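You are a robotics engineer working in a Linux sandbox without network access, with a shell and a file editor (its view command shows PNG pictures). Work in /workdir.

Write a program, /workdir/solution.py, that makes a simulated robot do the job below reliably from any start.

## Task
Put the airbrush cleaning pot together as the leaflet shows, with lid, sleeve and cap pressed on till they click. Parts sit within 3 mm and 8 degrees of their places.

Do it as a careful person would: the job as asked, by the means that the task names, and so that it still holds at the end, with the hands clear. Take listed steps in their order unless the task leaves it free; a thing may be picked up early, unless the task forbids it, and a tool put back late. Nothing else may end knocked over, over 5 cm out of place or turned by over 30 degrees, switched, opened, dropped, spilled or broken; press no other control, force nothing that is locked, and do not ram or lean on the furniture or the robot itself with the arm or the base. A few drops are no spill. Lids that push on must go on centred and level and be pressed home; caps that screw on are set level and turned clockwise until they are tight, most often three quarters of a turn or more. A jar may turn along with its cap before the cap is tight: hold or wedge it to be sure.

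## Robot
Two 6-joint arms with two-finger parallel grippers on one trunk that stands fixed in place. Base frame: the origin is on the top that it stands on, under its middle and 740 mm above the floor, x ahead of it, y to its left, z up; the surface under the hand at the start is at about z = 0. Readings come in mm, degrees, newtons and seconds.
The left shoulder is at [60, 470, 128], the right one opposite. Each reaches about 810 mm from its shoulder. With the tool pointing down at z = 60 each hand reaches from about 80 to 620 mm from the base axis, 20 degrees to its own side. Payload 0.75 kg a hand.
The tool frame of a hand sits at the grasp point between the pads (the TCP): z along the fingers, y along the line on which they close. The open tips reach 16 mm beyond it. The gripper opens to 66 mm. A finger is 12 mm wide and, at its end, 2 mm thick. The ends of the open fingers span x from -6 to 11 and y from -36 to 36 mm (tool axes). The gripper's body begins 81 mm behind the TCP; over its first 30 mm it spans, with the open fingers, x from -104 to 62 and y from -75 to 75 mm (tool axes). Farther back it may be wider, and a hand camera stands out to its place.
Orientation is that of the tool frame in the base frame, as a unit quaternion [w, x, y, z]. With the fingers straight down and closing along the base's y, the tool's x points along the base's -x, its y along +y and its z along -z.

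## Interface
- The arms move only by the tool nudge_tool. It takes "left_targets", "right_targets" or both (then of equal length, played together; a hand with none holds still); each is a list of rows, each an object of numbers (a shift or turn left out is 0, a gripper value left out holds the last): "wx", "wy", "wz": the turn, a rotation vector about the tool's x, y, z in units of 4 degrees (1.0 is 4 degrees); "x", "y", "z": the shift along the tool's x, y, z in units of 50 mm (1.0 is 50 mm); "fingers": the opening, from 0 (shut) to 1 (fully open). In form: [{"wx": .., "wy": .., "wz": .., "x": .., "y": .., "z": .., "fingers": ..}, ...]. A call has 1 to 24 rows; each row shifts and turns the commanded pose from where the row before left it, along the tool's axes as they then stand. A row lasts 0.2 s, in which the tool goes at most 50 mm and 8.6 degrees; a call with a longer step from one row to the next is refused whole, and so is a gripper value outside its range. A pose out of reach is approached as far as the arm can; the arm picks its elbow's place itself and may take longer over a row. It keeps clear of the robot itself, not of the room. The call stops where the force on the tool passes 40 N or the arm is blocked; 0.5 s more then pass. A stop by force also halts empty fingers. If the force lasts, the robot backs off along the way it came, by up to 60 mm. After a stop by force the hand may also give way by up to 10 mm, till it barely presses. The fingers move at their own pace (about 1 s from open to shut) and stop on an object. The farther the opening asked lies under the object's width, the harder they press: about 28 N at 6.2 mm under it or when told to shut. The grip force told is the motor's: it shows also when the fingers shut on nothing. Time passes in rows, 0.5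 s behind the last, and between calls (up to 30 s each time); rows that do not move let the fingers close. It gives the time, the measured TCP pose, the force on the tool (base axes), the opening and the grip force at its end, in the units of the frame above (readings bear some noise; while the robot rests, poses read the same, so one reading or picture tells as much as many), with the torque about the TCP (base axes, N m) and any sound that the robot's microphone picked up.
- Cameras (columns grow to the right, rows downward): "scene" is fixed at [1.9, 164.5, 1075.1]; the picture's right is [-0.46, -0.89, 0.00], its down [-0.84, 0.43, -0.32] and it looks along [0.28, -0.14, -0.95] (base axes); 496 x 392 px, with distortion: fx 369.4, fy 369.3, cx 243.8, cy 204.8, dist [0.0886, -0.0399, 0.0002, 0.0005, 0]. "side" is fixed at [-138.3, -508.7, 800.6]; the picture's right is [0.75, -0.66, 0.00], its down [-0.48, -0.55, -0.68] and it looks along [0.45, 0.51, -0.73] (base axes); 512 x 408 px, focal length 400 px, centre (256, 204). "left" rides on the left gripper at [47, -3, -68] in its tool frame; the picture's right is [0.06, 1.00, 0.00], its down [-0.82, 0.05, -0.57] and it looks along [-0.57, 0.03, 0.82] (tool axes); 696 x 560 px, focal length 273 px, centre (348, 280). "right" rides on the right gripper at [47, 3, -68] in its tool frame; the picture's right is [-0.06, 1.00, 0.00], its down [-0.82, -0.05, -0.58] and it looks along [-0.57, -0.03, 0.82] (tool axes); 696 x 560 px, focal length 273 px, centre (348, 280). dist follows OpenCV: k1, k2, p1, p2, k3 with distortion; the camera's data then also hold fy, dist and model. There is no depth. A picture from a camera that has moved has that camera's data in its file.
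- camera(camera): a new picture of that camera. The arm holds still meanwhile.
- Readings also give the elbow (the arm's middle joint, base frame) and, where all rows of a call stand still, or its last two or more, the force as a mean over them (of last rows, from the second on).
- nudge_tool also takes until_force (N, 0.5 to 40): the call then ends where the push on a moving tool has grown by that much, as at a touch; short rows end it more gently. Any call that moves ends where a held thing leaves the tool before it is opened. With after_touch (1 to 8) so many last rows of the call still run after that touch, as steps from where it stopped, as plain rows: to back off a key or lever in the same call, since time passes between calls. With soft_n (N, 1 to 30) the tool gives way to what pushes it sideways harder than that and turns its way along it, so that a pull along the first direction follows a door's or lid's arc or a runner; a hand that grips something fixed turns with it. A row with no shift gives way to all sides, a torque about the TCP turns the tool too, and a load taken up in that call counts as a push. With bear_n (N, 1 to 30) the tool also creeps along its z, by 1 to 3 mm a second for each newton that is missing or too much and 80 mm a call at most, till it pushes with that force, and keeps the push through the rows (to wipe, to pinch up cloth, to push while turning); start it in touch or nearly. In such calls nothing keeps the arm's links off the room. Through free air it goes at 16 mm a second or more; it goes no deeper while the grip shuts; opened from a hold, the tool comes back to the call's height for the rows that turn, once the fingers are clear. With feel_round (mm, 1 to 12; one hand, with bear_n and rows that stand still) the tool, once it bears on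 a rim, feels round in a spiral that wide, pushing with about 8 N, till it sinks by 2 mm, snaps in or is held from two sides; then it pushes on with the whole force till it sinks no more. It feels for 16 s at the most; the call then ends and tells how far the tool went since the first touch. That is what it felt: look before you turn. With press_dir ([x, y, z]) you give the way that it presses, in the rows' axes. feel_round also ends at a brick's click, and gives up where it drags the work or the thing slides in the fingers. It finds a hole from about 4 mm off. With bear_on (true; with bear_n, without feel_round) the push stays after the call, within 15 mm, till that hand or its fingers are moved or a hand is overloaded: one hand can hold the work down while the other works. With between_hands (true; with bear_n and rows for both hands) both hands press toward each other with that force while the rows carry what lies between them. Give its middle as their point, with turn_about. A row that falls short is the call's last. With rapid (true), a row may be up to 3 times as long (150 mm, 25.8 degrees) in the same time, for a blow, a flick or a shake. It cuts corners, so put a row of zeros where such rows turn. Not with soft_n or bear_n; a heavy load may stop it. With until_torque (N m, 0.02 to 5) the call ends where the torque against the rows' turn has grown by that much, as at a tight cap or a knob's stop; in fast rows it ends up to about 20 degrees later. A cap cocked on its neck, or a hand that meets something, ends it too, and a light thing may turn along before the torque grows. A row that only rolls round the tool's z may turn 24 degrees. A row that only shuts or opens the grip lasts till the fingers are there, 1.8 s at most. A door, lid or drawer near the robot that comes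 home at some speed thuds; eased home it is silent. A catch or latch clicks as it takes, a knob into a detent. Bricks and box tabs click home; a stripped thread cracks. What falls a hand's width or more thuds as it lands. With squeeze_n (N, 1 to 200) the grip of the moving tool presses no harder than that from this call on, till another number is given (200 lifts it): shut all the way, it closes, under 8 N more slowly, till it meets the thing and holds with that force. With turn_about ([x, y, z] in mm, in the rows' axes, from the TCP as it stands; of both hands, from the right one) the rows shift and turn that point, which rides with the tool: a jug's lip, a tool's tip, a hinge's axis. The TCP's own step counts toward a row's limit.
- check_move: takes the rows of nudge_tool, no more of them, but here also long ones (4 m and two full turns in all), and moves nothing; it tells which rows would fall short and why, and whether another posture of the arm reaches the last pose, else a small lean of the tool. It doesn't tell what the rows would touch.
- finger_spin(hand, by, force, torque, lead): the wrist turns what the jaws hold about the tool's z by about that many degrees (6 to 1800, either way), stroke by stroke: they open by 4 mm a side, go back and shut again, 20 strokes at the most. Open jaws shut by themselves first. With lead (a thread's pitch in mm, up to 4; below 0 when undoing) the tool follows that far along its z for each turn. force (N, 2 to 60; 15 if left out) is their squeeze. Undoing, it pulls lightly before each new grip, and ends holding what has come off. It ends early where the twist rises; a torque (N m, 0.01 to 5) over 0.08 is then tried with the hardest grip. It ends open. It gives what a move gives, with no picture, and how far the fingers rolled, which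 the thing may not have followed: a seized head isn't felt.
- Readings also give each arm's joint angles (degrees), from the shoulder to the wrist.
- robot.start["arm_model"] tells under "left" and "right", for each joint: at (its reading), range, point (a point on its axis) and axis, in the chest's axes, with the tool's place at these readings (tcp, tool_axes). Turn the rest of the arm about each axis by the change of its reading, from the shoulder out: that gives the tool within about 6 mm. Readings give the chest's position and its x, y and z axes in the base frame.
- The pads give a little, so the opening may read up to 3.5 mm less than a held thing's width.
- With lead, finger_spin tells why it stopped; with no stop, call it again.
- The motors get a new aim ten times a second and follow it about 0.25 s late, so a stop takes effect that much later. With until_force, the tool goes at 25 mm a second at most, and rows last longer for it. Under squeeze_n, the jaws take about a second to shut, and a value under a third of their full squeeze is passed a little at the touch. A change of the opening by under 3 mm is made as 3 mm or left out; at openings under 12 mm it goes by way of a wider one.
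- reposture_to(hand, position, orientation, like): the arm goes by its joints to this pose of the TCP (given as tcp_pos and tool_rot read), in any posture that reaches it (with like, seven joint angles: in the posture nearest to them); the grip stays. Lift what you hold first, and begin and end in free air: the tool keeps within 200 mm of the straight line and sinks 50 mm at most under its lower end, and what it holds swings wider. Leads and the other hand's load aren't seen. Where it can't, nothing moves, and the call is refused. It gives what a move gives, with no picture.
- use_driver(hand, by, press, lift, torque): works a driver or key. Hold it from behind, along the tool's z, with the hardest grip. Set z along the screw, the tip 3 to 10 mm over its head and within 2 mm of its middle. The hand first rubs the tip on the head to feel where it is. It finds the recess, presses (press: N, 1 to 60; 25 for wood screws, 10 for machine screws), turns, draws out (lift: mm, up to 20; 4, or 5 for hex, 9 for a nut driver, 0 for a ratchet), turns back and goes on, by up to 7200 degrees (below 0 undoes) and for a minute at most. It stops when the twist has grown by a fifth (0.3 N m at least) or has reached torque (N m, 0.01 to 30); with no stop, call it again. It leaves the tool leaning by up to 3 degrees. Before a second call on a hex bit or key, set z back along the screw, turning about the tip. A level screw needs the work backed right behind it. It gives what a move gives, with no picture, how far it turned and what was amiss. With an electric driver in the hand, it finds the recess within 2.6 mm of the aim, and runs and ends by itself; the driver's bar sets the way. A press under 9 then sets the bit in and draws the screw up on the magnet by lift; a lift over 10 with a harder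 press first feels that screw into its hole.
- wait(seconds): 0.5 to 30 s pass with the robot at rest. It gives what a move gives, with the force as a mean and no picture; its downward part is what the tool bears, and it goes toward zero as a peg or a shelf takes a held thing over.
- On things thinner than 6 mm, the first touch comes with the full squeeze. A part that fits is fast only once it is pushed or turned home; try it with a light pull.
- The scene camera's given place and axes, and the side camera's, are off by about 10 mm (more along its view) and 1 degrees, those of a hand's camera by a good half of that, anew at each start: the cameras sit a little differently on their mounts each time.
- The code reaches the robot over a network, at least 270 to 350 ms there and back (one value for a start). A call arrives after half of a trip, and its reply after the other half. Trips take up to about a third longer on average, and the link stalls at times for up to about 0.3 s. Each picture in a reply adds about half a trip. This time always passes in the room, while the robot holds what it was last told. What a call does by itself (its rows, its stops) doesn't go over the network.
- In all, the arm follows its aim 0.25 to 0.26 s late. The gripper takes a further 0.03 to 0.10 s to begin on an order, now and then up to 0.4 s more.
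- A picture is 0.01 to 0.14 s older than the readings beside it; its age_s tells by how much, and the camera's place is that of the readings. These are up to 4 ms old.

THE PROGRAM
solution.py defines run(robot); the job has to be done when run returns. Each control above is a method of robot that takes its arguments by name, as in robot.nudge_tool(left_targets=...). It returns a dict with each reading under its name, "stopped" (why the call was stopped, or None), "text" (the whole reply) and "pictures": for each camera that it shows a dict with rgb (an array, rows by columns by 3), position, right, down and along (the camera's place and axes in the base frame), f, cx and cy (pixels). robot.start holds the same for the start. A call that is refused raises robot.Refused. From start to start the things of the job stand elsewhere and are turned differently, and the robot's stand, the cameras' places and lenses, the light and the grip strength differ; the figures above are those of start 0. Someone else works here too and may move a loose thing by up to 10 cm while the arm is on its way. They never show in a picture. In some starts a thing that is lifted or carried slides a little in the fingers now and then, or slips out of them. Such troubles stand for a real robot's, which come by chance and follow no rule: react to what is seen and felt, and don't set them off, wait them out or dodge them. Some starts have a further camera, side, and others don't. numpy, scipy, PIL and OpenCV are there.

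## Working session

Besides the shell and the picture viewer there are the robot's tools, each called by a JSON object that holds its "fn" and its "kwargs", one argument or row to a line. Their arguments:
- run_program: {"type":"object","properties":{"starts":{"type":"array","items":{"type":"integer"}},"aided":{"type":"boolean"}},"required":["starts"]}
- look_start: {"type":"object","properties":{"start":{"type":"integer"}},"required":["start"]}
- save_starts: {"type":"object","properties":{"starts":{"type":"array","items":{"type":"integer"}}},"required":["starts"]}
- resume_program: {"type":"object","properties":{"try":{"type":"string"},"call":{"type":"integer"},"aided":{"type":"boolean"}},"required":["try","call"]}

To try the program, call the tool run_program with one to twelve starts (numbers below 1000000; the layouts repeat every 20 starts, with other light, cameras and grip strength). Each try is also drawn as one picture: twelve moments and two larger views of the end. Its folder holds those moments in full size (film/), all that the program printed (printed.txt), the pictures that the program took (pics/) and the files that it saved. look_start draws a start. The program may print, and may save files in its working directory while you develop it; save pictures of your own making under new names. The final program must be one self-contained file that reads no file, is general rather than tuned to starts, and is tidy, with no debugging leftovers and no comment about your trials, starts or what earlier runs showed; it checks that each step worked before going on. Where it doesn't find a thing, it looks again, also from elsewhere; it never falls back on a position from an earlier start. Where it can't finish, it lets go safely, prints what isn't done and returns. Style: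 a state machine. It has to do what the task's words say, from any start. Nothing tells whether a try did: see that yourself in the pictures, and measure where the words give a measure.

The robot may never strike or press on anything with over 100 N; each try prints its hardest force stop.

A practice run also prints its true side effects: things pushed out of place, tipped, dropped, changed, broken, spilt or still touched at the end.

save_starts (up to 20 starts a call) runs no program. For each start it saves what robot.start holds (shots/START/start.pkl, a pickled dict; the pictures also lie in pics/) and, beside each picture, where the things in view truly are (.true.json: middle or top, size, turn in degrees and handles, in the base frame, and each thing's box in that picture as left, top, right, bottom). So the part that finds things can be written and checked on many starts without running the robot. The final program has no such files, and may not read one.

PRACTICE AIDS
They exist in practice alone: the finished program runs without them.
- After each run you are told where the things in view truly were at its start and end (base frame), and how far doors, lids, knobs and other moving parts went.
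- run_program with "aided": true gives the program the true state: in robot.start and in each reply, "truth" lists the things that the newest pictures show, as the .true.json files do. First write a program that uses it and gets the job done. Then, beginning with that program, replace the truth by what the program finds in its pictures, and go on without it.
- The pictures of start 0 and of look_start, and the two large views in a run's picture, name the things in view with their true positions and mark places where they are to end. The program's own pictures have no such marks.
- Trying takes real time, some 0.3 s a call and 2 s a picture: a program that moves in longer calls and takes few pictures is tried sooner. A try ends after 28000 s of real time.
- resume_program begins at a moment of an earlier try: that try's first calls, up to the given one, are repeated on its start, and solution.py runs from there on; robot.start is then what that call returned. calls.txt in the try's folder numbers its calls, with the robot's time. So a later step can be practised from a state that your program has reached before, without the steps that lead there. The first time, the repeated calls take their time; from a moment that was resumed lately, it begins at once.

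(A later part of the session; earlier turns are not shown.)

```bash
cd /workdir && cat src/f_parts.py src/g_finding.py
```

```text
# ---------------------------------------------------------------------------- the parts' shapes

class Round:
    """A turned solid, or a hole, from its (radius, height) profile.  Sharp rings show even against the part itself."""

    def __init__(self, profile, x=0.0, hollow=False, sharp=()):
        self.radii, self.heights = np.array(profile, float).T
        self.centre, self.hollow = x * EX, hollow
        rings = []
        for index, (radius, height) in enumerate(profile):
            axes = about(2, np.linspace(0, 360, int(16 + 1.8 * radius), endpoint=False))
            rings.append(np.c_[self.centre + axes[..., 0] * radius + EZ * height, axes[..., 1],
                               np.full(len(axes), index in sharp)])
        self.rings = np.vstack(rings)

    def distance(self, points):
        height = points[..., 2]
        beside = np.hypot(points[..., 0] - self.centre[0], points[..., 1]) - np.interp(height, self.heights, self.radii)
        return np.maximum(beside, np.maximum(self.heights[0] - height, height - self.heights[-1]))

    def edges(self, eye):
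        """Rows of point (3), tangent (3) and sharpness: the rings, and the flanks as the eye sees them."""
        if self.hollow:
            return self.rings
        heights = np.linspace(self.heights[0], self.heights[-1], 4 + int(np.ptp(self.heights) / 3))[1:-1]
        radii = np.interp(heights, self.heights, self.radii)
        spread = np.degrees(np.arccos(np.minimum(radii / (size((eye - self.centre)[:2]) + 1e-6), 1)))
        flanks = [np.c_[self.centre + about(2, heading(eye - self.centre) + way * spread)[..., 0] * radii[:, None]
                        + EZ * heights[:, None], np.tile([0, 0, 1, 0], (len(heights), 1))] for way in (-1, 1)]
        return np.vstack([self.rings] + flanks)


class Block:
    """A box, or a square hole.  If sharp, its top edges show even against the part itself."""

    def __init__(self, half, low, high, x=0.0, y=0.0, hollow=False, sharp=False):
        self.centre, self.half = np.array([x, y, (low + high) / 2]), np.array([*half, (high - low) / 2])
        self.hollow = hollow
        lines = []
        for axis, first, second in itertools.product(range(3), (-1, 1), (-1, 1)):
            for share in np.linspace(-1, 1, 4 + int(self.half[axis] / 1.4))[1:-1]:
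                corner = np.roll([share, first, second], axis)
                lines.append(np.r_[self.centre + corner * self.half, np.eye(3)[axis], sharp and corner[2] == 1])
        self.lines = np.array(lines)

    def distance(self, points):
        beyond = np.abs(points - self.centre) - self.half
        return np.maximum(np.maximum(beyond[..., 0], beyond[..., 1]), beyond[..., 2])

    def edges(self, eye):
        return self.lines


class Part:
    """A part's shape in its own axes: the origin under its middle and z up, as it sits in the finished pot."""

    ALONG_RAY = np.r_[0.6, 1.2, np.arange(2, 60, 1.7)][:, None]

    def __init__(self, name, pieces, tilts, tones, symmetry=0):
        """It can lie at the tilts about its y axis; tones bound its colour; symmetry is its period, 0 if round."""
        self.name, self.pieces, self.tilts, self.symmetry = name, pieces, tilts, symmetry
        self.tones = np.array(tones, np.float32).T
        self.skin = np.vstack([piece.edges(EX * 500)[:, :3] for piece in pieces if not piece.hollow])
        self.height, self.radius = self.skin[:, 2].max(), size(self.skin[:, :2]).max()
        self.middle = EZ * self.height / 2

    def distance(self, points):
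        """About how far points lie outside the part; below zero within it."""
        distance = np.inf
        for piece in self.pieces:
            own = piece.distance(points)
            distance = np.maximum(distance, -own) if piece.hollow else np.minimum(distance, own)
        return distance

    def likeness(self, view):
        """How well each pixel's colour suits the part, from 0 to 1."""
        low, high = self.tones
        return np.clip(np.minimum(view.tones - low, high - view.tones) / (0.05, 0.1, 0.15) + 0.5, 0, 1).prod(2, np.float32)

    def lying(self, place, yaw, tilt):
        """Its pose when it rests on a level top with its middle over this place."""
        tipped = about(1, tilt)
        rise = -((self.skin - self.middle) @ tipped[2]).min()
        return pose(place + EZ * rise, about(2, yaw) @ tipped) @ pose(-self.middle)

    def outline(self, eye):
        """Points and tangents of the edges that show from the eye."""
        edges = np.vstack([piece.edges(eye) for piece in self.pieces])
        rays = unit(eye - edges[:, :3])[:, None]
        hidden = self.distance(edges[:, None, :3] + self.ALONG_RAY * rays).min(1) < -0.08
        backed = self.distance(edges[:, None, :3] - self.ALONG_RAY * rays).min(1) < -0.02
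        edges = edges[~hidden & ((edges[:, 6] > 0) | ~backed)]
        return edges[:, :3], edges[:, 3:6]


class Squashed(Part):
    """A soft part as the fingers flatten it, to a share of its width along its y axis."""

    def __init__(self, part, share):
        vars(self).update(vars(part))
        self.whole, self.scale = part, np.array([1, share, 1])

    def distance(self, points):
        return self.whole.distance(points / self.scale)

    def outline(self, eye):
        return [values * self.scale for values in self.whole.outline(eye / self.scale)]


class Hand:
    """A gripper's shape, for what it hides from the other arm's camera."""

    BODY = [Block((26, 76), -100, -74, -5), Block((42, 25), -138, -92, -71), Block((36, 32), -260, -100),
            Block((12, 12), -111, -58, 50)]

    def __init__(self, opening):
        self.opening = opening

    def distance(self, points):
        fingers = np.maximum(finger_distance(points, self.opening), -100 - points[..., 2])
        return np.min([fingers] + [block.distance(points) for block in self.BODY], 0)


LID_TOP, COLLAR_TOP, SOCKET_TOP, SOCKET_X, HOLE_X = 14.0, 25.0, 28.0, -32.0, 31.5
JAR = Part("jar", [Round([(44, 0), (44, 90)])], (0,), [(-0.17, -0.045), (0.0, 0.27), (-0.45, 0.15)])
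LID = Part("lid", [Round([(48.4, 0), (48.4, 12.5), (46.9, LID_TOP)]),
                   Round([(15.4, LID_TOP - 1), (15.4, 23.8), (14.2, COLLAR_TOP)]),
                   Block((7.5, 7.5), LID_TOP - 1, SOCKET_TOP, SOCKET_X, sharp=True),
                   Round([(12.7, LID_TOP), (12.7, COLLAR_TOP)], hollow=True, sharp=[1]),
                   Block((4.7, 4.7), LID_TOP, SOCKET_TOP, SOCKET_X, hollow=True, sharp=True),
                   Round([(6.9, 10), (6.9, LID_TOP)], HOLE_X, hollow=True, sharp=[1])],
           (0,), [(-0.3, 0.0), (0.15, 0.55), (-9, -0.45)], 360)
SLEEVE = Part("sleeve", [Round([(5.4, 0), (6.65, 1.5), (6.65, 9.5)]),
                         Round([(9.4, 9), (9.4, 26.2), (8.6, 27)], sharp=[0])],
              (0, 90, 180), [(0.5, 9), (-9, 9), (-9, 0)])
REST = Part("rest", [Block((4.35, 4.4), 0, 15), Block((5.7, 5.75), 14.2, 53), Block((5.75, 12.55), 52, 56.3),
                     Block((5.7, 2.1), 55, 71.5, y=10.45), Block((5.7, 2.1), 55, 71.5, y=-10.45)],
            (90,), [(-0.36, -0.13), (0.2, 0.6), (-1.2, 0.2)], 180)
FELT = Part("felt", [Round([(11.3, 0), (12.1, 0.8), (12.1, 19.2), (11.3, 20)])],
            (0, 90), [(-0.28, -0.06), (0.1, 0.42), (0.0, 9)])
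CAP = Part("cap", [Round([(19.35, 0), (19.35, 22.5), (17.9, 24)])], (0, 90), [(-9, -0.33), (0.5, 9), (-9, 9)])


# ---------------------------------------------------------------------------- finding the parts

STANDING = (6, 6, 0.6, 0.4, 0.4, 10)
ANY_WAY = (4, 4, 4, 8, 8, 8)


def overhead(views, images, places):
    """Mean of the views' images at places in the room, and the weight of the views that show each place."""
    total, weights = 0, 1e-6
    for view, image in zip(views, images):
        local = apply(inverse(view.camera), places)
        weight = sample(view.clear(), view.lens.pixels(local)) * (local[..., 2] > 30) / (1 + (size(local) / 300) ** 4)
        total, weights = total + weight * sample(image, view.lens.pixels(local)), weights + weight
    return (total / weights).astype(np.float32), weights


def level_grid(middle, reach, step, height):
    xs, ys = (np.arange(-half, half + 0.01, step) + at for at, half in zip(middle, np.broadcast_to(reach, 2)))
    return np.stack(np.broadcast_arrays(xs[:, None], ys, height), -1)


class Board:
    """The work board, found as the largest patch of wood in front of the robot."""

    HALF = np.array([145, 340])

    def __init__(self, views):
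        places = level_grid((340, 0), (300, 480), 3, BOARD_Z)
        wood = overhead(views, [view.wood() for view in views], places)[0] > 0.25
        wood = cv2.morphologyEx(wood.astype(np.uint8), cv2.MORPH_OPEN, np.ones((5, 5), np.uint8))
        count, labels, stats, _ = cv2.connectedComponentsWithStats(wood)
        if count < 2 or stats[1:, cv2.CC_STAT_AREA].max() < 7000:
            raise Trouble("the work board was not found")
        patch = places[labels == 1 + stats[1:, cv2.CC_STAT_AREA].argmax()]
        middle, _, angle = cv2.minAreaRect(patch[:, :2].astype(np.float32))
        self.middle = np.r_[middle, BOARD_Z]
        self.frame = pose(self.middle, about(2, (angle + 45) % 90 - 45))

    def beyond(self, points):
        """How far points lie beyond the board's edge, seen from above."""
        return (np.abs(apply(inverse(self.frame), points)[..., :2]) - self.HALF).max(-1)

    def under(self, point):
        """The point of the board or the table that lies under this one."""
        return np.r_[point[:2], BOARD_Z * (self.beyond(point) < 0)]


def edge_image(part, view):
    """The channels in which the part's edges show: glass only takes the warmth out of what lies behind it."""
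    image = blur(view.rgb.astype(np.float32), 0.6)
    return np.dstack([2.5 * (image[..., 0] - image[..., 2]), image[..., 0]]) if part is JAR else image


def seen_outline(part, place, view, others):
    points, tangents = part.outline(apply(inverse(place), view.camera[:3, 3]))
    shown = view.shows(apply(place, points), others)
    return points[shown], tangents[shown]


def nudged(place, change, pivot):
    """The pose shifted, and turned about a point that is given in its own axes."""
    centre = apply(place, pivot)
    return pose(centre + change[..., :3], turn(change[..., 3:])) @ pose(-centre) @ place


def fit(part, place, views, spread, others=(), base=np.eye(4), reach=8):
    """Lays the part's outline on the edges in the views.  Returns its pose and the share of the outline found.

    The pose, and the spread that it may be off by, are given in the axes of base.
    """
    images = [edge_image(part, view) for view in views]
    change, found = np.zeros(6), np.zeros(0)
    for span in (reach, reach, reach * 0.6, 3, 2, 2):
        tries = nudged(place, change + np.vstack([np.zeros(6), np.eye(6) * 0.01]), part.middle)
        slopes, misses, weights = [], [], []
        for view, image in zip(views, images):
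            points, tangents = seen_outline(part, base @ tries[0], view, others)
            frames = inverse(view.camera) @ base @ tries
            pixels, normals = outline_pixels(view.lens, frames[0], points, tangents)
            steps = np.arange(-span - 0.75, span + 0.8, 0.25)
            profile = sample(image, pixels[:, None] + steps[:, None] * normals[:, None])
            contrast = size(profile[:, 6:] - profile[:, :-6]) / (size(profile.mean(1, keepdims=True)) + 30)
            offsets, strength = peak(np.minimum(contrast, 0.1 + contrast / 2) / (1 + (steps[3:-3] / span) ** 2 / 2), steps[3:-3])
            slopes.append(np.sum((view.lens.pixels(apply(frames[1:], points)) - pixels) * normals, 2).T / 0.01)
            misses.append(offsets)
            weights.append(np.clip(strength / 0.06 - 0.35, 0, 1))
        misses, weights = np.concatenate(misses), np.concatenate(weights)
        change += robust_step(np.vstack(slopes), misses, weights, span / 5, 1.5 / np.array(spread), -change)
        found = (np.abs(misses) < 1.0) * weights
    return nudged(place, change, part.middle), found.sum() / max(len(found), 30)


class Matcher:
    """Scores many poses of a part at once, by the edges of its colour that its outline would lie on."""

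    def __init__(self, part, views, others=()):
        self.part, self.views, self.others, self.tensors = part, views, others, []
        for view in views:
            image = blur(np.dstack([view.tones * np.float32((2, 2, 0.6)), part.likeness(view)]), 1.0)
            dx, dy = (cv2.Sobel(image, -1, *order) / 8 for order in ((1, 0), (0, 1)))
            self.tensors.append(blur(np.dstack([(dx * dx).sum(2), 2 * (dx * dy).sum(2), (dy * dy).sum(2)]), 1.0))

    def scores(self, place, shifts):
        total, count = np.zeros(len(shifts)), 0
        for view, tensor in zip(self.views, self.tensors):
            points, tangents = seen_outline(self.part, place, view, self.others)
            points, tangents = (values[::1 + len(points) // 110] for values in (points, tangents))
            x, y = outline_pixels(view.lens, inverse(view.camera) @ place, points, tangents)[1].T
            entries = sample(tensor, view.pixels(apply(place, points) + shifts[:, None]))
            across = np.sum(entries * np.c_[x * x, x * y, y * y], 2)
            strength = np.sqrt(np.maximum(1.5 * across - 0.5 * (entries[..., 0] + entries[..., 2]), 0))
            total, count = total + (strength / (strength + 0.05)).sum(1), count + len(points)
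        return total / max(count, 30)

    def best(self, places, shifts):
        """The best few of the poses, each with its best shift."""
        scores = np.array([self.scores(place, shifts) for place in places])
        return [shifted(places[index], shifts[scores[index].argmax()]) for index in np.argsort(-scores.max(1))]


def colour_match(part, place, views, others=()):
    """How well the colour suits the part where it would be seen."""
    inner = apply(place, part.skin + (part.middle - part.skin) * 0.25)
    inner = inner[part.distance(apply(inverse(place), inner)) < 0]
    values = np.concatenate([sample(part.likeness(view), view.pixels(inner[view.shows(inner, others)])) for view in views])
    return values.sum() / max(len(values), 10)


def plausible(part, share, colour):
    """Whether a fit shows the part.  Glass takes its colour from what lies behind it, so its outline may do."""
    return share > 0.55 and colour > 0.3 or part is JAR and share > 0.7


def suspects(part, views, board, near, reach, rise):
    """The places within reach of a point where the views show most of the part's colour."""
    width = min(part.radius, part.height / 2 + 20) if part is not REST else 14
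    places = level_grid(near, reach, 2.5, 0.0)
    places[..., 2] = BOARD_Z + rise + min(width, part.height) * 0.6
    likeness, weights = overhead(views, [part.likeness(view) for view in views], places)
    likeness *= np.minimum(weights / 0.2, 1)
    score = (blur(likeness, width / 4.5) - blur(likeness, width / 1.5)) * np.where(board.beyond(places) < -8, 1, 0.4)
    tops = (score == cv2.dilate(score, np.ones((11, 11), np.uint8))) & (score > 0.04)
    return [board.under(place) + EZ * rise for place in places[tops][np.argsort(-score[tops])[:3]]]


def best_views(views, point, count):
    """The views that show a point from nearest by."""
    around = point + np.vstack([np.eye(3), -np.eye(3)]) * 14
    worth = [view.shows(around).mean() ** 2 / size(view.camera[:3, 3] - point) for view in views]
    return [views[index] for index in np.argsort(worth)[::-1][:count] if worth[index] > 0]


def search(part, views, board, near, reach, others=(), rise=0.0):
    """The pose of a part that lies within reach of a point, so high over the board, or None."""
    best, best_worth = None, 0.0
    for spot in suspects(part, views, board, near, reach, rise):
        close = best_views(views, spot + EZ * part.height / 3, 3)
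        if not close:
            continue
        matcher = Matcher(part, close, others)
        places = [part.lying(spot, yaw, tilt) for tilt in part.tilts
                  for yaw in (range(0, 360, 10) if tilt == 90 or part.symmetry else [0])]
        shifts = level_grid((0, 0), 8 + part.radius / 3, 1.5 + part.radius / 60, 0.0).reshape(-1, 3)
        for place in matcher.best(places, shifts)[:3]:
            place, share = fit(part, place, close, STANDING, others, reach=5)
            colour = colour_match(part, place, close, others)
            if share > 0.5: log("     search",part.name,spot,place[:3,3],round(heading(place[:3,2] if abs(place[2,2])<.5 else place[:3,0])),round(place[2,2]),round(share,2),round(colour,2))  # DEV
            if plausible(part, share, colour) and share + colour / 4 > best_worth:
                best, best_worth = place, share + colour / 4
        if best_worth > 0.85:
            break
    return best
```

```bash
cd /workdir && cat src/h_planning.py
```

```text
# ---------------------------------------------------------------------------- planning

def hand_points(rig, opening):
    """Points on the hand in tool axes, and the room that each one needs round it."""
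    cuts = finger_cuts(opening)
    fingers = np.concatenate([np.linspace(cuts[:, index], cuts[:, index + 1], count, endpoint=False)
                              for index, count in enumerate((7, 2, 2, 2))])
    fingers = np.concatenate([fingers, (fingers[..., :2, :] + fingers[..., 2:, :]) / 2], -2).reshape(-1, 3)
    camera = rig.mount()[:3, 3]
    boxes = [((-30, 20, 4), (-76, 76, 11), (-100, -74, 2)),
             ((-112, -30, 5), (-25, 25, 4), (-138, -92, 2)),
             ((camera[0] - 9, camera[0] + 9, 2), (camera[1] - 9, camera[1] + 9, 2), (camera[2] - 16, camera[2] + 2, 2)),
             ((20, 62, 3), (-12, 12, 2), (-111, -84, 2)),
             ((-35, 35, 2), (-30, 30, 2), (-225, -115, 5))]
    points = np.vstack([fingers] + [list(itertools.product(*(np.linspace(*span) for span in box))) for box in boxes])
    return points, 1.2 + 0.055 * (FINGERTIPS[2] - points[:, 2])


def strain(chain, joints):
    """How awkward postures are: near a joint's end, stretched out, or with the wrist straight."""
    margin = np.minimum(joints - chain.low, chain.high - joints).min(-1)
    bend, wrist = joints[..., 2] - chain.crook, joints[..., 4]
    cost = (np.maximum(60 - bend, 0) / 18) ** 2 + (np.maximum(36 - wrist, 0) / 11) ** 2
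    cost += (np.maximum(25 - margin, 0) / 12) ** 2 + (joints[..., 3] / 90) ** 2 + (joints[..., 5] / 200) ** 2
    return np.where((margin > 6) & (bend > 22) & (wrist > 14) & (np.abs(joints[..., 3]) < 135), cost, np.inf)


class Room:
    """All that the arms have to keep clear of."""

    MARGIN = 18.0
    PEG, PEG_PLACE = Round([(6, 0), (6, 11)]), np.array([-69, -130, 0])

    def __init__(self, board, arms):
        self.board, self.arms, self.places = board, arms, {}

    def other(self, arm):
        return self.arms[1 - self.arms.index(arm)]

    def others(self, *without):
        """The opaque parts, with their poses."""
        return [(part, place) for part, place in self.places.items() if part not in without + (JAR,)]

    def move_pot(self, lid, joined):
        """Gives the lid a new pose, and takes along what is joined to it."""
        change = lid @ inverse(self.places[LID])
        for part in {JAR, LID, *joined}:
            self.places[part] = change @ self.places[part]

    def distance(self, points, arm, without=()):
        """About how far points are from the top, the leaflet, the trunk, the parts and the other arm."""
        local = apply(inverse(self.board.frame), points)
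        distance = np.min([points[:, 2] - BOARD_Z * (self.board.beyond(points) < 10),
                           self.PEG.distance(local - self.PEG_PLACE),
                           166 + 0.2 * points[:, 2] - local[:, 0],
                           np.hypot(points[:, 0], points[:, 1]) - 80], 0)
        for part, place in self.places.items():
            if part not in without:
                near = np.abs(points - apply(place, part.middle)).max(1) < part.radius + part.height / 2 + 40
                distance[near] = np.minimum(distance[near], part.distance(apply(inverse(place), points[near])))
        other = self.other(arm)
        if other in without:
            return distance
        elbow, wrist, tool = other.chain.links(other.joints)
        balls = [(apply(tool, EZ * -15), 55), (apply(tool, np.array([-15, 0, -100])), 115)]
        for centre, radius in balls + [(centre, 65) for centre in np.linspace(wrist, elbow, 4)]:
            distance = np.minimum(distance, size(points - centre) - radius)
        return distance

    def clearance(self, arm, joints, opening, without=(), load=None):
        """The room to spare in each of these postures; load is a part with its pose in the hand."""
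        points, room = hand_points(arm.rig, opening)
        if load:
            carried = apply(load[1], load[0].skin[::3])
            points, room = np.vstack([points, carried]), np.r_[room, np.full(len(carried), 6.0)]
        elbow, wrist, _ = arm.chain.links(joints, arm.rig.values[:13])
        points = np.concatenate([apply(arm.rig.tool(joints), points), np.linspace(wrist, elbow, 6, axis=1)], 1)
        distance = self.distance(points.reshape(-1, 3), arm, without).reshape(points.shape[:2])
        return (distance - np.r_[room, np.full(6, 50)]).min(1)

    def costs(self, arm, tools, opening, without=()):
        """How ill each pose suits the arm; infinite if it is out of reach or touches something."""
        joints = arm.rig.joints(tools)
        costs = strain(arm.chain, joints)
        corners = apply(tools, hand_points(arm.rig, opening)[0][::9])
        costs[corners[..., 2].min(-1) < 1] = np.inf
        open_ = np.isfinite(costs)
        if open_.any():
            spare = self.clearance(arm, joints[open_], opening, without)
            costs[open_] += np.where(spare > 0, 1.5 / (1 + spare), np.inf)
        return costs

    def route(self, arm, target, load=None):
        """Joint readings that lead to a pose: straight if the way is free, else up, across and down."""
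        rig, start = arm.rig, arm.tool
        best, best_spare = None, -np.inf
        for level in [0] + [max(start[2, 3], target[2, 3]) + rise for rise in (-40, 0, 25, 50, 80, 120)]:
            up, down = (rig.joints(shifted(end, np.linspace(0, max(level - end[2, 3], 0), 9)[:, None] * EZ))
                        for end in (start, target))
            across = self.level_way(rig, up[-1], down[-1])
            rising, crossing, sinking = (self.clearance(arm, leg, arm.opening, load=load) for leg in (up, across, down))
            wanted = np.full(len(across), self.MARGIN)
            for end, spare in ((start, rising[0]), (target, sinking[0])):
                away = np.array([np.dot(gap(tool, end), (1, 2)) for tool in rig.tool(across)])
                wanted = np.minimum(wanted, min(spare, self.MARGIN) + 0.15 * away)
            spare = min((crossing - wanted).min(), *(leg.min() - min(leg[0], 2) for leg in (rising, sinking)))
            if spare > best_spare:
                best, best_spare = [*up[4::4], *across[::4], *down[::-4]], spare
            if spare > -1:
                break
        if best_spare < -12:
            raise Trouble(f"the {arm.side} arm has no free way")
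        return [joints for joints, before in zip(best, [arm.joints] * 2 + best) if np.abs(joints - before).max() > 0.01]

    @staticmethod
    def level_way(rig, first, last):
        """Postures from one to another, by the joints, but without the sag that this gives the hand."""
        tools = rig.tool(np.linspace(first, last, 9))
        length = sum(max(np.array(gap(*pair)) / (33, 6.4)) for pair in zip(tools, tools[1:]))
        joints = np.linspace(first, last, 4 * int(length + 1) + 1)
        tools = rig.tool(joints)
        sag = np.maximum(np.linspace(tools[0, 2, 3], tools[-1, 2, 3], len(joints)) - tools[:, 2, 3], 0)
        joints[:, :3] = rig.joints(shifted(tools, sag[:, None] * EZ))[:, :3]
        return joints

    def viewpoint(self, arms, point, distance, lean=0.0, unlike=(), through=()):
        """An arm and a pose from which its camera shows a point well, from another side than the given views."""
        azimuths, leans = np.meshgrid(np.arange(0, 360, 15), np.arange(-30, 60, 10))
        aimed = pose(point, hand_axes(azimuths.ravel(), leans.ravel()))
        options = []
        for arm, farther in itertools.product(arms, (0, 40)):
            tools = aimed @ pose((-8, 0, 68 - distance - farther))
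            eyes = (tools @ arm.rig.mount())[:, :3, 3]
            costs = self.costs(arm, tools, OPEN + 24) + ((leans.ravel() - lean) / 20) ** 2 + farther / 30
            costs += np.abs(arm.rig.joints(tools) - arm.joints).max(1) / 150
            for view in unlike:
                costs += 5 * (unit(eyes - point) @ unit(view.camera[:3, 3] - point)) ** 2
            lines = np.linspace(point, eyes, 25, axis=1)[:, 4:]
            other = self.other(arm)
            for part, place in [*self.places.items(), (Hand(other.opening), other.tool)]:
                costs += 6 * (part.distance(apply(inverse(place), lines)).min(1) < 4) * (part not in through)
            options.append((costs.min(), arm, tools[costs.argmin()]))
        cost, arm, tool = min(options, key=lambda option: option[0])
        if np.isinf(cost):
            raise Trouble("no arm can look there")
        return arm, tool

    def free_spots(self, part):
        """Up to three places on the board, well apart, with the most room round them for a part."""
        spots = apply(self.board.frame, level_grid((0, 0), self.board.HALF - part.radius - 25, 15, 0).reshape(-1, 3))
        taken = [(apply(self.board.frame, self.PEG_PLACE), 6)]
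        taken += [(apply(place, other.middle), max(other.radius, other.height / 2))
                  for other, place in self.places.items() if other is not part]
        room = np.min([size((spots - middle)[:, :2]) - radius for middle, radius in taken], 0).clip(0, 110)
        worth = np.where(room > part.radius + 25, room - size(spots[:, :2] - (290, 0)) / 6, -np.inf)
        chosen = []
        while len(chosen) < 3 and np.isfinite(worth.max()):
            chosen.append(spots[worth.argmax()])
            worth[size(spots - chosen[-1]) < 130] = -np.inf
        return chosen

    def press_pose(self, part, top, opening):
        """An arm, a pose in which it presses on a point of a part, and the point of its tool that does so."""
        azimuths, leans = (grid.ravel() for grid in np.meshgrid(np.arange(0, 360, 10), (0, 8, -8, 15, -15, 22, -22, 30)))
        tips = FINGERTIPS + 4 * np.sign(leans)[:, None] * EX
        tools = pose(top, hand_axes(azimuths, leans)) @ pose(-tips)
        options = []
        for arm in self.arms:
            costs = self.costs(arm, tools, opening, (part, JAR, LID, *self.arms))
            costs += self.costs(arm, shifted(tools, EZ * 35), OPEN, self.arms)
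            costs += (leans / 10) ** 2 + np.abs(arm.rig.joints(tools) - arm.joints).max(1) / 100
            options.append((costs.min(), arm, tools[costs.argmin()], tips[costs.argmin()]))
        cost, *choice = min(options, key=lambda option: option[0])
        if np.isinf(cost):
            raise Trouble(f"no arm can press on the {part.name}")
        return choice


@dataclass
class Handling:
    """How a part is held, and how it goes into its seat."""

    base: Part          # what it is fitted to
    seat: tuple         # where it comes to sit, in the base's axes
    entry: float        # how far above that it meets the seat's rim
    clear: float        # from how far above that on it is free of everything
    grip: float         # the height on its axis at which the fingers take it
    width: float        # its width there
    opening: float      # the fingers' opening on the way to it and from it
    squeeze: float      # the force of the grip, N
    stops: tuple        # the tilts at which it may be laid down on the way
    soft: bool = False  # whether the grip flattens it
    press: tuple = ()   # if it clicks: the height at which it is pressed, and the fingers' opening for that

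    def grasp(self, azimuth, lean, depth):
        """The tool's pose in the part's axes, with the fingertips that far past the axis."""
        return pose(EZ * self.grip, hand_axes(azimuth, lean)) @ pose(np.multiply.outer(depth, EZ) - FINGERTIPS)


STEPS = {LID: Handling(JAR, (0, 0, 80), 10, 10, 20.2, 30.8, 44, 28, (0,), press=(LID_TOP, 0)),
         SLEEVE: Handling(LID, (HOLE_X, 0, LID_TOP - 9), 9, 9, 18, 18.8, 32, 16, (90,), True, (27, 12)),
         REST: Handling(LID, (SOCKET_X, 0, LID_TOP), 14, 14, 31, 11.4, 28, 28, (90,)),
         FELT: Handling(LID, (0, 0, LID_TOP), 11, 11, 15, 24.2, 36, 10, (0,), True),
         CAP: Handling(LID, (0, 0, LID_TOP), 11, 20, 14, 38.7, 51, 24, (0, 90), press=(24, 0))}


class Plan:
    """The arm that takes a part from one pose to another, with its grasp and the tool's pose at the goal."""

    LEANS = np.array([0, 10, 20, 28, 35, 42, 48, 54, 60, 66, -12, -25, -50, -58])
    DEPTHS = np.array([5, 2.5, 0.5, -1.5])

    def __init__(self, room, part, place, goals, extra=0.0, shunned=()):
        """Goals are poses of the part that would all do, each at its extra cost."""
        step, self.cost, self.origin, self.aside = STEPS[part], np.inf, place, False
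        azimuths = np.arange(0, 360, 180 if part is REST else 10)
        for arm, (index, lean) in itertools.product(room.arms, enumerate(self.LEANS)):
            for depth in self.DEPTHS:
                grasps = step.grasp(azimuths, lean, depth)
                picks = place @ grasps
                costs = (picks[:, 2, 1] / 0.12) ** 2 + (lean / 28) ** 2 + (lean < 0) + (5 - depth) / 3
                costs[(picks[:, 2, 2] > -0.6) | (costs > self.cost)] = np.inf
                for side, tool in shunned:
                    costs += 3 * (side == arm.side) * (size(turn_of(picks[:, :3, :3] @ tool[:3, :3].T)) < 25)
                useful = np.flatnonzero(np.isfinite(costs))
                if not len(useful):
                    break
                costs = costs[useful] + room.costs(arm, picks[useful], step.opening, room.arms)
                before = self.cost
                for grasp, cost in self.choices(part, grasps[useful], costs):
                    total = cost + extra + room.costs(arm, goals @ grasp, step.opening, (part, *room.arms))
                    if total.min() < self.cost:
                        self.cost, self.arm, self.grasp, self.goal = total.min(), arm, grasp, goals[total.argmin()]
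                if self.cost < before:
                    break

    @staticmethod
    def choices(part, grasps, costs):
        """The grasps worth trying at the goal: for a round part one is as good there as another."""
        order = np.argsort(costs)[:12 if part.symmetry else 1]
        return [(grasps[index], costs[index]) for index in order if np.isfinite(costs[index])]

    def turn_back(self):
        """Makes the place that the part was taken from its goal."""
        self.goal, self.aside = self.origin, True


def make_plan(room, part, seats, shunned):
    """A plan that takes the part to its seat or, if no grasp does, to a place on the board from which one does."""
    origin = room.places[part]
    plan = Plan(room, part, origin, seats, shunned=shunned)
    if plan.cost < 16:
        return plan
    stops, onward = [], []
    for spot, tilt in itertools.product(room.free_spots(part), STEPS[part].stops):
        for yaw in range(0, 360, 30) if tilt or part.symmetry else [0]:
            room.places[part] = stop = part.lying(spot, yaw, tilt)
            cost = Plan(room, part, stop, seats).cost
            if np.isfinite(cost):
                spins = [0] if part.symmetry else np.arange(0, 360, 10)
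                stops += list(stop @ pose(axes=about(2, spins)))
                onward += [cost + 4] * len(spins)
    room.places[part] = origin
    if stops:
        relay = Plan(room, part, origin, np.array(stops), np.array(onward), shunned)
        relay.aside = True
        plan = relay if relay.cost < plan.cost + 4 else plan
    if np.isinf(plan.cost):
        raise Trouble(f"no grasp takes the {part.name} to its place")
    return plan
```

```bash
cd /workdir && head -c 29000 src/i_job.py
```

```text
# ---------------------------------------------------------------------------- looking and reaching

# Places over the board's middle (x, y toward the arm's side, z), azimuth, lean and roll of the first pictures.
SURVEY = np.array([(0, 230, 200, 40, -10, 0), (-20, 190, 145, -20, -22, 8), (40, 130, 150, 55, 15, -10),
                   (-40, 70, 150, -35, 10, 0), (20, 10, 190, 0, 25, 12), (-10, -20, 160, 35, 40, 0),
                   (30, 110, 200, 10, -6, -10)])
# Places, in the board's axes, that are looked at in turn for a thing that is missing.
SWEEP = [(0, 0), (0, 220), (0, -220), (-170, 130), (-170, -130), (40, 420), (40, -420), (130, 120), (130, -120)]
ON_JAR = (3, 3, 1.0, 0.6, 0.6, 3)
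IN_SEAT = (0.7, 0.7, 4, 3, 3, 3)


class Worker:
    """Knows where the things are and what is in the hand, and keeps that up to date."""

    def __init__(self, robot):
        self.link = Link(robot)
        self.arms = [Arm(self.link, side) for side in SIDES]
        self.room = self.part = self.plan = self.held = None
        self.done, self.lost = [], {}

    @property
    def pot(self):
        """The part by which the pot is known."""
        return LID if LID in self.done else JAR

    def free_arms(self):
        return [arm for arm in self.arms if self.held is None or arm is not self.plan.arm]

    def move(self, arm, target):
        load = None if arm in self.free_arms() else (self.part, self.held)
        arm.follow(self.room.route(arm, target, load), 0.7 if load else 1.0, pause=2)

    def park(self, *arms):
        for arm in arms:
            target = pose((260, 410 * arm.way, 260), hand_axes(-20 * arm.way))
            if gap(arm.tool, target)[0] < 30:
                continue
            if self.room:
                self.move(arm, target)
            else:
                arm.line(shifted(arm.tool, EZ * max(0, 260 - arm.tool[2, 3])))
                arm.follow([arm.rig.joints(target)])

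    def look_round(self, arm, middle, rise):
        """Takes pictures of the board from many postures, and finds from them how the camera sits on the hand."""
        readings, pictures = [], []
        for x, y, z, azimuth, lean, roll in SURVEY:
            place = np.array([middle[0] + x, middle[1] + arm.way * y, z + rise])
            axes = hand_axes(heading(place - arm.chain.shoulder) + arm.way * azimuth, lean) @ about(0, arm.way * roll)
            arm.follow([arm.rig.joints(pose(place, axes))], pause=2)
            readings.append(read_pose(self.link.reply, arm.side))
            pictures.append(self.link.picture(arm.side))
        self.park(arm)
        arm.rig.fit_readings(readings, pictures)
        views = [View(picture, arm.rig) for picture in pictures]
        if not arm.rig.fit_fingers(views):
            raise Trouble(f"the {arm.side} camera does not show its fingers")
        return views

    def look_at(self, point, distance, **wishes):
        """A view of a point from a free hand."""
        arm, tool = self.room.viewpoint(self.free_arms(), point, distance, **wishes)
        if arm.opening < OPEN - 4:
            arm.fingers(OPEN)
        self.move(arm, tool)
        return arm.look()

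    def lose(self, part, place=None):
        """Notes that a thing has to be looked for.  The pot still counts as standing in the way."""
        self.lost[part] = apply(self.room.places[part] if place is None else place, part.middle)
        if part is not self.pot:
            self.room.places.pop(part, None)

    def note(self, part, place):
        self.lost.pop(part, None)
        if part is LID and part is self.pot:
            self.room.move_pot(place, self.done)
        else:
            self.room.places[part] = place

    def seek(self, part, views, near, reach):
        """Notes where the views show a thing within reach of a point.  False if they do not."""
        room = self.room
        if part is LID and part is self.pot:
            place = search(part, views, room.board, near, reach, rise=STEPS[LID].seat[2])
        else:
            place = search(part, views, room.board, near, reach, room.others(part))
        if place is not None:
            self.note(part, place)
        return place is not None

    def spot(self, part, view):
        """Sharpens a loose thing's pose from a close view.  If it is gone, it counts as lost."""
        before, others = self.room.places[part], self.room.others(part)
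        place, share = fit(part, before, [view], STANDING, others)
        colour = colour_match(part, place, [view], others)
        show("spot", part, place, [view], others, share, colour, *gap(place, before))  # DEV
        if plausible(part, share - 0.05, colour):
            self.note(part, place)
        elif not self.seek(part, [view], before[:3, 3], 130):
            self.lose(part)

    def locate(self, part):
        """Looks for a lost thing: twice where it was last, then all over the bench."""
        last, views = self.room.board.under(self.lost[part]), []
        for point in [last, last] + [apply(self.room.board.frame, np.r_[place, 0]) for place in SWEEP]:
            try:
                views.append(self.look_at(point + EZ * 20, 250, unlike=views[-1:], through=(JAR,)))
            except Trouble:
                continue
            if len(views) > 1 and self.seek(part, views[-3:], point, 200):
                return
        raise Trouble(f"the {part.name} was not found")

    def shape(self):
        """The held part's shape in the grip."""
        step = STEPS[self.part]
        return Squashed(self.part, min(1, (self.plan.arm.opening + 0.7) / step.width)) if step.soft else self.part

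    def gripping(self):
        width = STEPS[self.part].width
        return 0.55 * width < self.plan.arm.opening < width + 3.5

    def check_hold(self, views):
        """Updates the held part's pose in the hand; the first view is that hand's own."""
        if not self.gripping():
            raise Trouble(f"the {self.part.name} is not in the hand")
        shape, tool, others = self.shape(), views[0].tool, self.room.others()
        spread = (1.5, 0.3, 1.5, 0.3, 4, 0.3) if self.part is REST else (1.5, 0.3, 1.5, 1, 4, 3)
        fits = [fit(shape, self.held, views, spread, others, tool, 5)]
        if fits[0][1] < 0.8:
            pivots = pose(FINGERTIPS, about(1, np.arange(-24, 25, 3))) @ pose(-FINGERTIPS)
            shifts = level_grid((0, 0), 9, 1.0, 0).reshape(-1, 3)[:, [0, 2, 1]] @ tool[:3, :3].T
            for place in Matcher(shape, views, others).best(tool @ pivots @ self.held, shifts)[:3]:
                fits.append(fit(shape, inverse(tool) @ place, views, spread, others, tool, 4))
        held, share = max(fits, key=lambda found: found[1])
        for view in views: show("held", shape, tool @ held, [view], others, [round(f[1], 2) for f in fits], deviation(self.grasp0 @ held), self.plan.arm.opening, self.link.reply[self.plan.arm.side + "_grip_force"])  # DEV
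        if share < 0.4:
            raise Trouble(f"the {self.part.name} does not show as it was gripped")
        self.held = held

    def check_pot(self, view, extra=()):
        """Updates the pose of the lid, once it is on the jar, and of all that is joined to it."""
        others = self.room.others(LID) + list(extra)
        place, share = fit(LID, self.room.places[LID], [view], ON_JAR, others, reach=10)
        show("lid", LID, place, [view], others, share, deviation(inverse(self.room.places[LID]) @ place))  # DEV
        if share < 0.55:
            self.lose(LID)
            raise Trouble("the pot is not where it was")
        self.note(LID, place)

    def measure(self):
        """Looks with both hands at the held part and its seat.  The lid, which both see, ties the views together."""
        arm, room = self.plan.arm, self.room
        arm.relax()
        views = own, side = arm.look(), room.other(arm).look()
        side.screens = [(Hand(arm.opening), own.tool)]
        if self.part is LID:
            self.check_hold([own])
            lid, others = own.tool @ self.held, room.others()
        else:
            load = (self.shape(), own.tool @ self.held)
            self.check_pot(own, [load])
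            lid, others = room.places[LID], room.others(LID) + [load]
        seen, share = fit(LID, lid, [side], (4, 4, 3, 0.6, 0.6, 1.5), others, reach=12)
        show("side", LID, seen, [side], others, share, deviation(inverse(lid) @ seen))  # DEV
        if share > 0.55:
            side.correct(lid @ inverse(seen))
        if self.part is not LID:
            self.check_hold(views if share > 0.55 else [own])
            return
        jar, share = fit(JAR, room.places[JAR], [side], (4, 4, 1.5, 0.4, 0.4, 1), others + [(LID, lid)])
        show("jar", JAR, jar, [side], others + [(LID, lid)], share, deviation(inverse(room.places[JAR]) @ jar))  # DEV
        if share < 0.45:
            self.lose(JAR)
            raise Trouble("the jar is not where it was")
        self.note(JAR, jar)

    def seats(self):
        """The poses in which the part would be in its place.  The lid is turned as the leaflet shows it."""
        step = STEPS[self.part]
        base = self.room.places[step.base]
        if self.part is LID:
            return pose(base[:3, 3] + step.seat, self.room.board.frame[:3, :3] @ about(2, np.array([-90.0])))
        return base @ pose(step.seat, about(2, np.arange(0, 360, self.part.symmetry or 10.0)))

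    def seat(self, part, like):
        """The part's pose in its place, turned as nearly as may be like the given one."""
        step = STEPS[part]
        base = self.room.places[step.base]
        spin = heading(like[:3, 0]) - heading(base[:3, 0])
        return base @ pose(step.seat, about(2, 180 * np.round(spin / 180) if part is REST else spin))

    def goal(self):
        """The pose that the held part is to come to."""
        if self.plan.aside:
            return self.plan.goal
        return self.seat(self.part, self.plan.goal @ self.plan.grasp @ self.held)

    def tool_at(self, height, offset=(0, 0)):
        """The tool's pose that holds the part so high over its goal."""
        return shifted(self.goal(), np.r_[offset, height]) @ inverse(self.held)

    def height(self):
        """How high the held part is over its goal."""
        return (self.plan.arm.tool @ self.held)[2, 3] - self.goal()[2, 3]

    def sits(self, part, views):
        """Whether the views show a part in its place, or so near it that pressing will do."""
        others = self.room.others(part)
        seat = self.seat(part, self.room.places[part])
        place, share = fit(part, seat, views, (3, 3, 3, 2, 2, 5) if part is LID else IN_SEAT, others)
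        miss = inverse(seat) @ place
        show("sits", part, place, views, others, share, deviation(miss))  # DEV
        if share < 0.55 or angle_between(miss[:3, 2], EZ) > 6 or miss[2, 3] > (4.5 if STEPS[part].press else 2.5):
            return False
        if part is LID:
            self.room.move_pot(fit(LID, shifted(place, EZ * -miss[2, 3]), views, ON_JAR, others)[0], self.done)
        return True


# ---------------------------------------------------------------------------- the job

class Job(Worker):
    """The state machine: each state is a method that returns the next one."""

    MOST_TROUBLES, MOST_PICKS, MOST_PRESSES = 14, 7, 3
    AIMS = [(0, 0), (0, 0), (0, 0), (0.7, 0), (-0.7, 0), (0, 0.7), (0, -0.7), (0, 0)]

    def __init__(self, robot):
        super().__init__(robot)
        self.troubles = self.picks = self.presses = self.clicks = 0
        self.placed, self.shunned = False, []

    def work(self, state):
        while state:
            checkpoint(self, state)  # DEV
            try:
                state = state()
            except (Trouble, ValueError, cv2.error) as trouble:
                log("TROUBLE", repr(trouble), "" if isinstance(trouble, Trouble) else traceback.format_exc())  # DEV
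                print(f"{state.__name__}: {trouble}")
                self.troubles += 1
                state = self.recover if self.troubles < self.MOST_TROUBLES else self.finish

    def survey(self):
        """Calibrates the arms and cameras on the board, and finds the things on it."""
        self.park(*self.arms)
        middle = Board([View(self.link.picture("scene"))]).middle
        views = [view for arm in self.arms for view in self.look_round(arm, middle, 12 * (self.troubles % 4))]
        if not Calibration([arm.rig for arm in self.arms], middle).fit(views):
            raise Trouble("the pictures of the board do not agree")
        self.room = Room(Board(views), self.arms)
        board = self.room.board
        for part in (JAR, *STEPS):
            if not any(self.seek(part, latest, board.middle, board.HALF + 60) for latest in (views, views[7:])):
                self.lost[part] = board.middle
        return self.find

    def find(self):
        """Finds the pot and the part that is due, if they are lost."""
        self.part = next((part for part in STEPS if part not in self.done), None)
        for part in (self.pot, self.part):
            if part in self.lost:
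                self.locate(part)
        if self.held is not None:
            self.park(*self.free_arms())
            return self.carry
        return self.check if self.placed else self.approach if self.part else self.inspect

    def approach(self):
        """Plans the grasp, and looks at the part from just above it."""
        part, room = self.part, self.room
        if self.picks >= self.MOST_PICKS:
            return self.finish
        if part is LID:
            self.spot(JAR, self.look_at(apply(room.places[JAR], EZ * 70), 170, lean=10, through=(JAR,)))
        for _ in range(4):
            if self.pot in self.lost or part in self.lost:
                return self.find
            before = room.places[part]
            self.plan = plan = make_plan(room, part, self.seats(), self.shunned)
            log("plan", part.name, plan.arm.side, plan.cost, plan.aside, describe(plan.arm, before @ plan.grasp), describe(plan.arm, plan.goal @ plan.grasp))  # DEV
            self.park(room.other(plan.arm))
            self.move(plan.arm, shifted(before @ plan.grasp, EZ * 38))
            plan.arm.fingers(OPEN)
            self.spot(part, plan.arm.look())
            if part in room.places and max(gap(before, room.places[part])) < 6:
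                return self.pick
        raise Trouble(f"the {part.name} does not stay where it is seen")

    def pick(self):
        part, step, arm = self.part, STEPS[self.part], self.plan.arm
        place = self.plan.origin = self.room.places[part]
        target = place @ self.plan.grasp
        self.picks += 1
        arm.fingers(step.opening)
        arm.line(shifted(target, EZ * 14), 0.5)
        arm.settle(shifted(target, EZ * 14), within=(1.5, 1.5, 4))
        arm.line(shifted(target, EZ * 1.5), 0.3)
        miss = arm.settle(target, within=(1.2, 1.2, 1.2))
        if size(miss) < 4:
            arm.fingers(0, step.squeeze)
        log("grip", miss, arm.opening, self.link.reply[arm.side + "_grip_force"], arm.force)  # DEV
        if not self.gripping():
            self.shunned.append((arm.side, target))
            self.lose(part)
            raise Trouble(f"the fingers have missed the {part.name}")
        self.held = inverse(arm.tool) @ self.room.places.pop(part)
        if not part.symmetry:
            self.held = self.held @ pose(axes=about(2, heading(self.held[1, :3]) - 90))
        self.held[1, 3] -= apply(self.held, EZ * step.grip)[1]
        self.grasp0 = inverse(self.held)  # DEV
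        arm.line(shifted(arm.tool, EZ * 40), 0.4, pause=2)
        self.check_hold([arm.look()])
        return self.carry

    def carry(self):
        arm = self.plan.arm
        self.move(arm, self.tool_at(30 if self.plan.aside else STEPS[self.part].clear + 26))
        view = arm.look()
        self.check_hold([view])
        if self.plan.aside:
            return self.set_down
        if self.part is not LID:
            self.check_pot(view, [(self.shape(), view.tool @ self.held)])
        return self.aim

    def set_down(self):
        """Lays the part on the board, to take it again in another way."""
        arm = self.plan.arm
        arm.line(self.tool_at(6), 0.3)
        arm.lower(self.tool_at(0), self.held[:3, 3], 0)
        self.let_go(arm.tool @ self.held)
        self.note(self.part, self.plan.goal)
        return self.approach

    def aim(self):
        """Brings the other hand's camera up, and the part close over its seat."""
        step, arm, room = STEPS[self.part], self.plan.arm, self.room
        mouth = apply(self.goal(), EZ * (step.entry + 4))
        watcher, tool = room.viewpoint([room.other(arm)], mouth, 190 if self.part is LID else 150, 25,
                                       unlike=[arm], through=(LID, JAR))
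        log("watch", describe(watcher, tool), size((tool @ watcher.rig.mount())[:3, 3] - mouth))  # DEV
        watcher.fingers(OPEN)
        self.move(watcher, tool)
        arm.line(self.tool_at(step.clear + 10), 0.3, pause=2)
        self.clicks = self.link.clicks
        return self.insert

    def insert(self):
        """Lowers the part into its seat.  Where it lands on the rim, it is lifted and measured again."""
        step, arm = STEPS[self.part], self.plan.arm
        where = lambda: deviation(inverse(self.goal()) @ arm.tool @ self.held)  # DEV
        for offset in self.AIMS:
            self.measure()
            foot = self.held[:3, 3]
            arm.line(self.tool_at(step.clear + 4, offset), 0.2)
            DEVS["trace"] = []  # DEV
            arm.lower(self.tool_at(0, offset), foot, step.entry)
            M = -np.array(DEVS["trace"]) + (*offset, 0); k = np.argmax(M[:, 2] < step.entry + 0.7)  # DEV
            log("peck", offset, len(M), *M[max(k - 1, 0):k + 2], "end", where(), arm.force)  # DEV
            if 2 < self.height() < step.entry - 0.7:
                arm.push(foot, (8, 12, 16), lambda: self.height() < 2)
                log("pushed", where(), arm.force)  # DEV
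            if self.height() < (4 if step.press else 2.2):
                return self.release
            arm.line(shifted(arm.tool, EZ * (step.clear + 10 - self.height())), 0.2, pause=2)
        self.shunned.append((arm.side, self.plan.origin @ self.plan.grasp))
        self.plan.turn_back()
        raise Trouble(f"the {self.part.name} does not go into its place")

    def let_go(self, place):
        arm = self.plan.arm
        arm.relax()
        arm.fingers(STEPS[self.part].opening)
        self.held, self.room.places[self.part] = None, place
        arm.line(arm.tool @ pose(EZ * -24), 0.5)
        arm.line(shifted(arm.tool, EZ * 25), 0.7)

    def release(self):
        """Lets the part go in its seat.  The light pot has followed the hand sideways."""
        part, arm, room = self.part, self.plan.arm, self.room
        place, seat = arm.tool @ self.held, self.goal()
        drift = (place[:3, 3] - seat[:3, 3]) * (1, 1, 0)
        self.let_go(shifted(seat, drift))
        room.move_pot(shifted(room.places[LID], drift * (part is not LID)), self.done)
        self.placed = True
        view = room.other(arm).look()
        view.screens = [(Hand(arm.opening), arm.tool)]
        return self.judge(view)

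    def check(self):
        part = self.part
        return self.judge(self.look_at(apply(self.room.places[part], part.middle), 160, lean=25, through=(part,)))

    def judge(self, view):
        """The state that is due, by whether the part sits in its place in a view from the side."""
        part = self.part
        if part is not LID:
            self.check_pot(view)
            self.room.places[part] = self.seat(part, self.room.places[part])
        truth(self)  # DEV
        if not self.sits(part, [view]):
            self.placed, self.presses = False, 0
            self.lose(part)
            raise Trouble(f"the {part.name} does not sit in its place")
        if STEPS[part].press and self.link.clicks == self.clicks:
            return self.press if self.presses < self.MOST_PRESSES else self.finish
        return self.tick_off

    def press(self):
        """Presses the part home with the fingertips, ever harder until it clicks."""
        part, room = self.part, self.room
        height, opening = STEPS[part].press
        arm, tool, tip = room.press_pose(part, apply(room.places[part], EZ * height), opening)
        log("press", arm.side, describe(arm, tool))  # DEV
        self.presses += 1
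        self.park(room.other(arm))
        self.move(arm, shifted(tool, EZ * 35))
        arm.fingers(OPEN)
        self.check_pot(arm.look()) if part is not LID else self.sits(LID, [arm.look()])
        tool = shifted(tool, apply(self.seat(part, room.places[part]), EZ * height) - apply(tool, tip))
        arm.fingers(opening, 10)
        arm.line(shifted(tool, EZ * 15), 0.3)
        arm.settle(shifted(tool, EZ * 15), tip, (1, 1, 3))
        arm.line(shifted(tool, EZ * 7), 0.2)
        arm.lower(tool, tip, 2)
        log("touch", apply(arm.tool, tip) - apply(tool, tip), arm.force)  # DEV
        arm.push(tip, range(12, 36 + 6 * self.presses, 6), lambda: self.link.clicks > self.clicks)
        log("pressed", apply(arm.tool, tip) - apply(tool, tip), arm.force)  # DEV
        arm.line(shifted(tool, EZ * 35), 0.3)
        return self.check

    def tick_off(self):
        print(f"the {self.part.name} is in its place")
        self.done.append(self.part)
        self.picks, self.presses, self.placed, self.shunned = 0, 0, False, []
        return self.find

    def inspect(self):
        return self.finish

    def recover(self):
        """After a step that has failed: sees what is still in the hand, and gets the hands clear."""
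        self.link.call("wait", seconds=1.0)
        if not self.room:
            return self.survey
        if self.held is not None and not self.gripping():
            self.lose(self.part, self.plan.arm.tool @ self.held)
            self.held = None
        for arm in self.arms:
            if self.room.clearance(arm, arm.joints[None], arm.opening)[0] < 15 or arm not in self.free_arms():
                if arm in self.free_arms():
                    arm.fingers(arm.opening + 10)
                arm.line(shifted(arm.tool, EZ * 30), 0.4)
        return self.find

    def finish(self):
        """Lays down what is still in the hand, draws the arms back, and tells what is not done."""
        try:
            if self.held is not None:
                self.plan.turn_back()
                self.park(*self.free_arms())
                self.move(self.plan.arm, self.tool_at(30))
                self.set_down()
            self.park(*self.arms)
        except Trouble as trouble:
            print(f"the arms are not drawn back: {trouble}")
        left = [part.name for part in STEPS if part not in self.done]
        print("not done: " + ", ".join(left) if left else "the pot is put together")
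        truth(self)  # DEV


def run(robot):
    job = Job(robot)
    job.work(job.survey)
```

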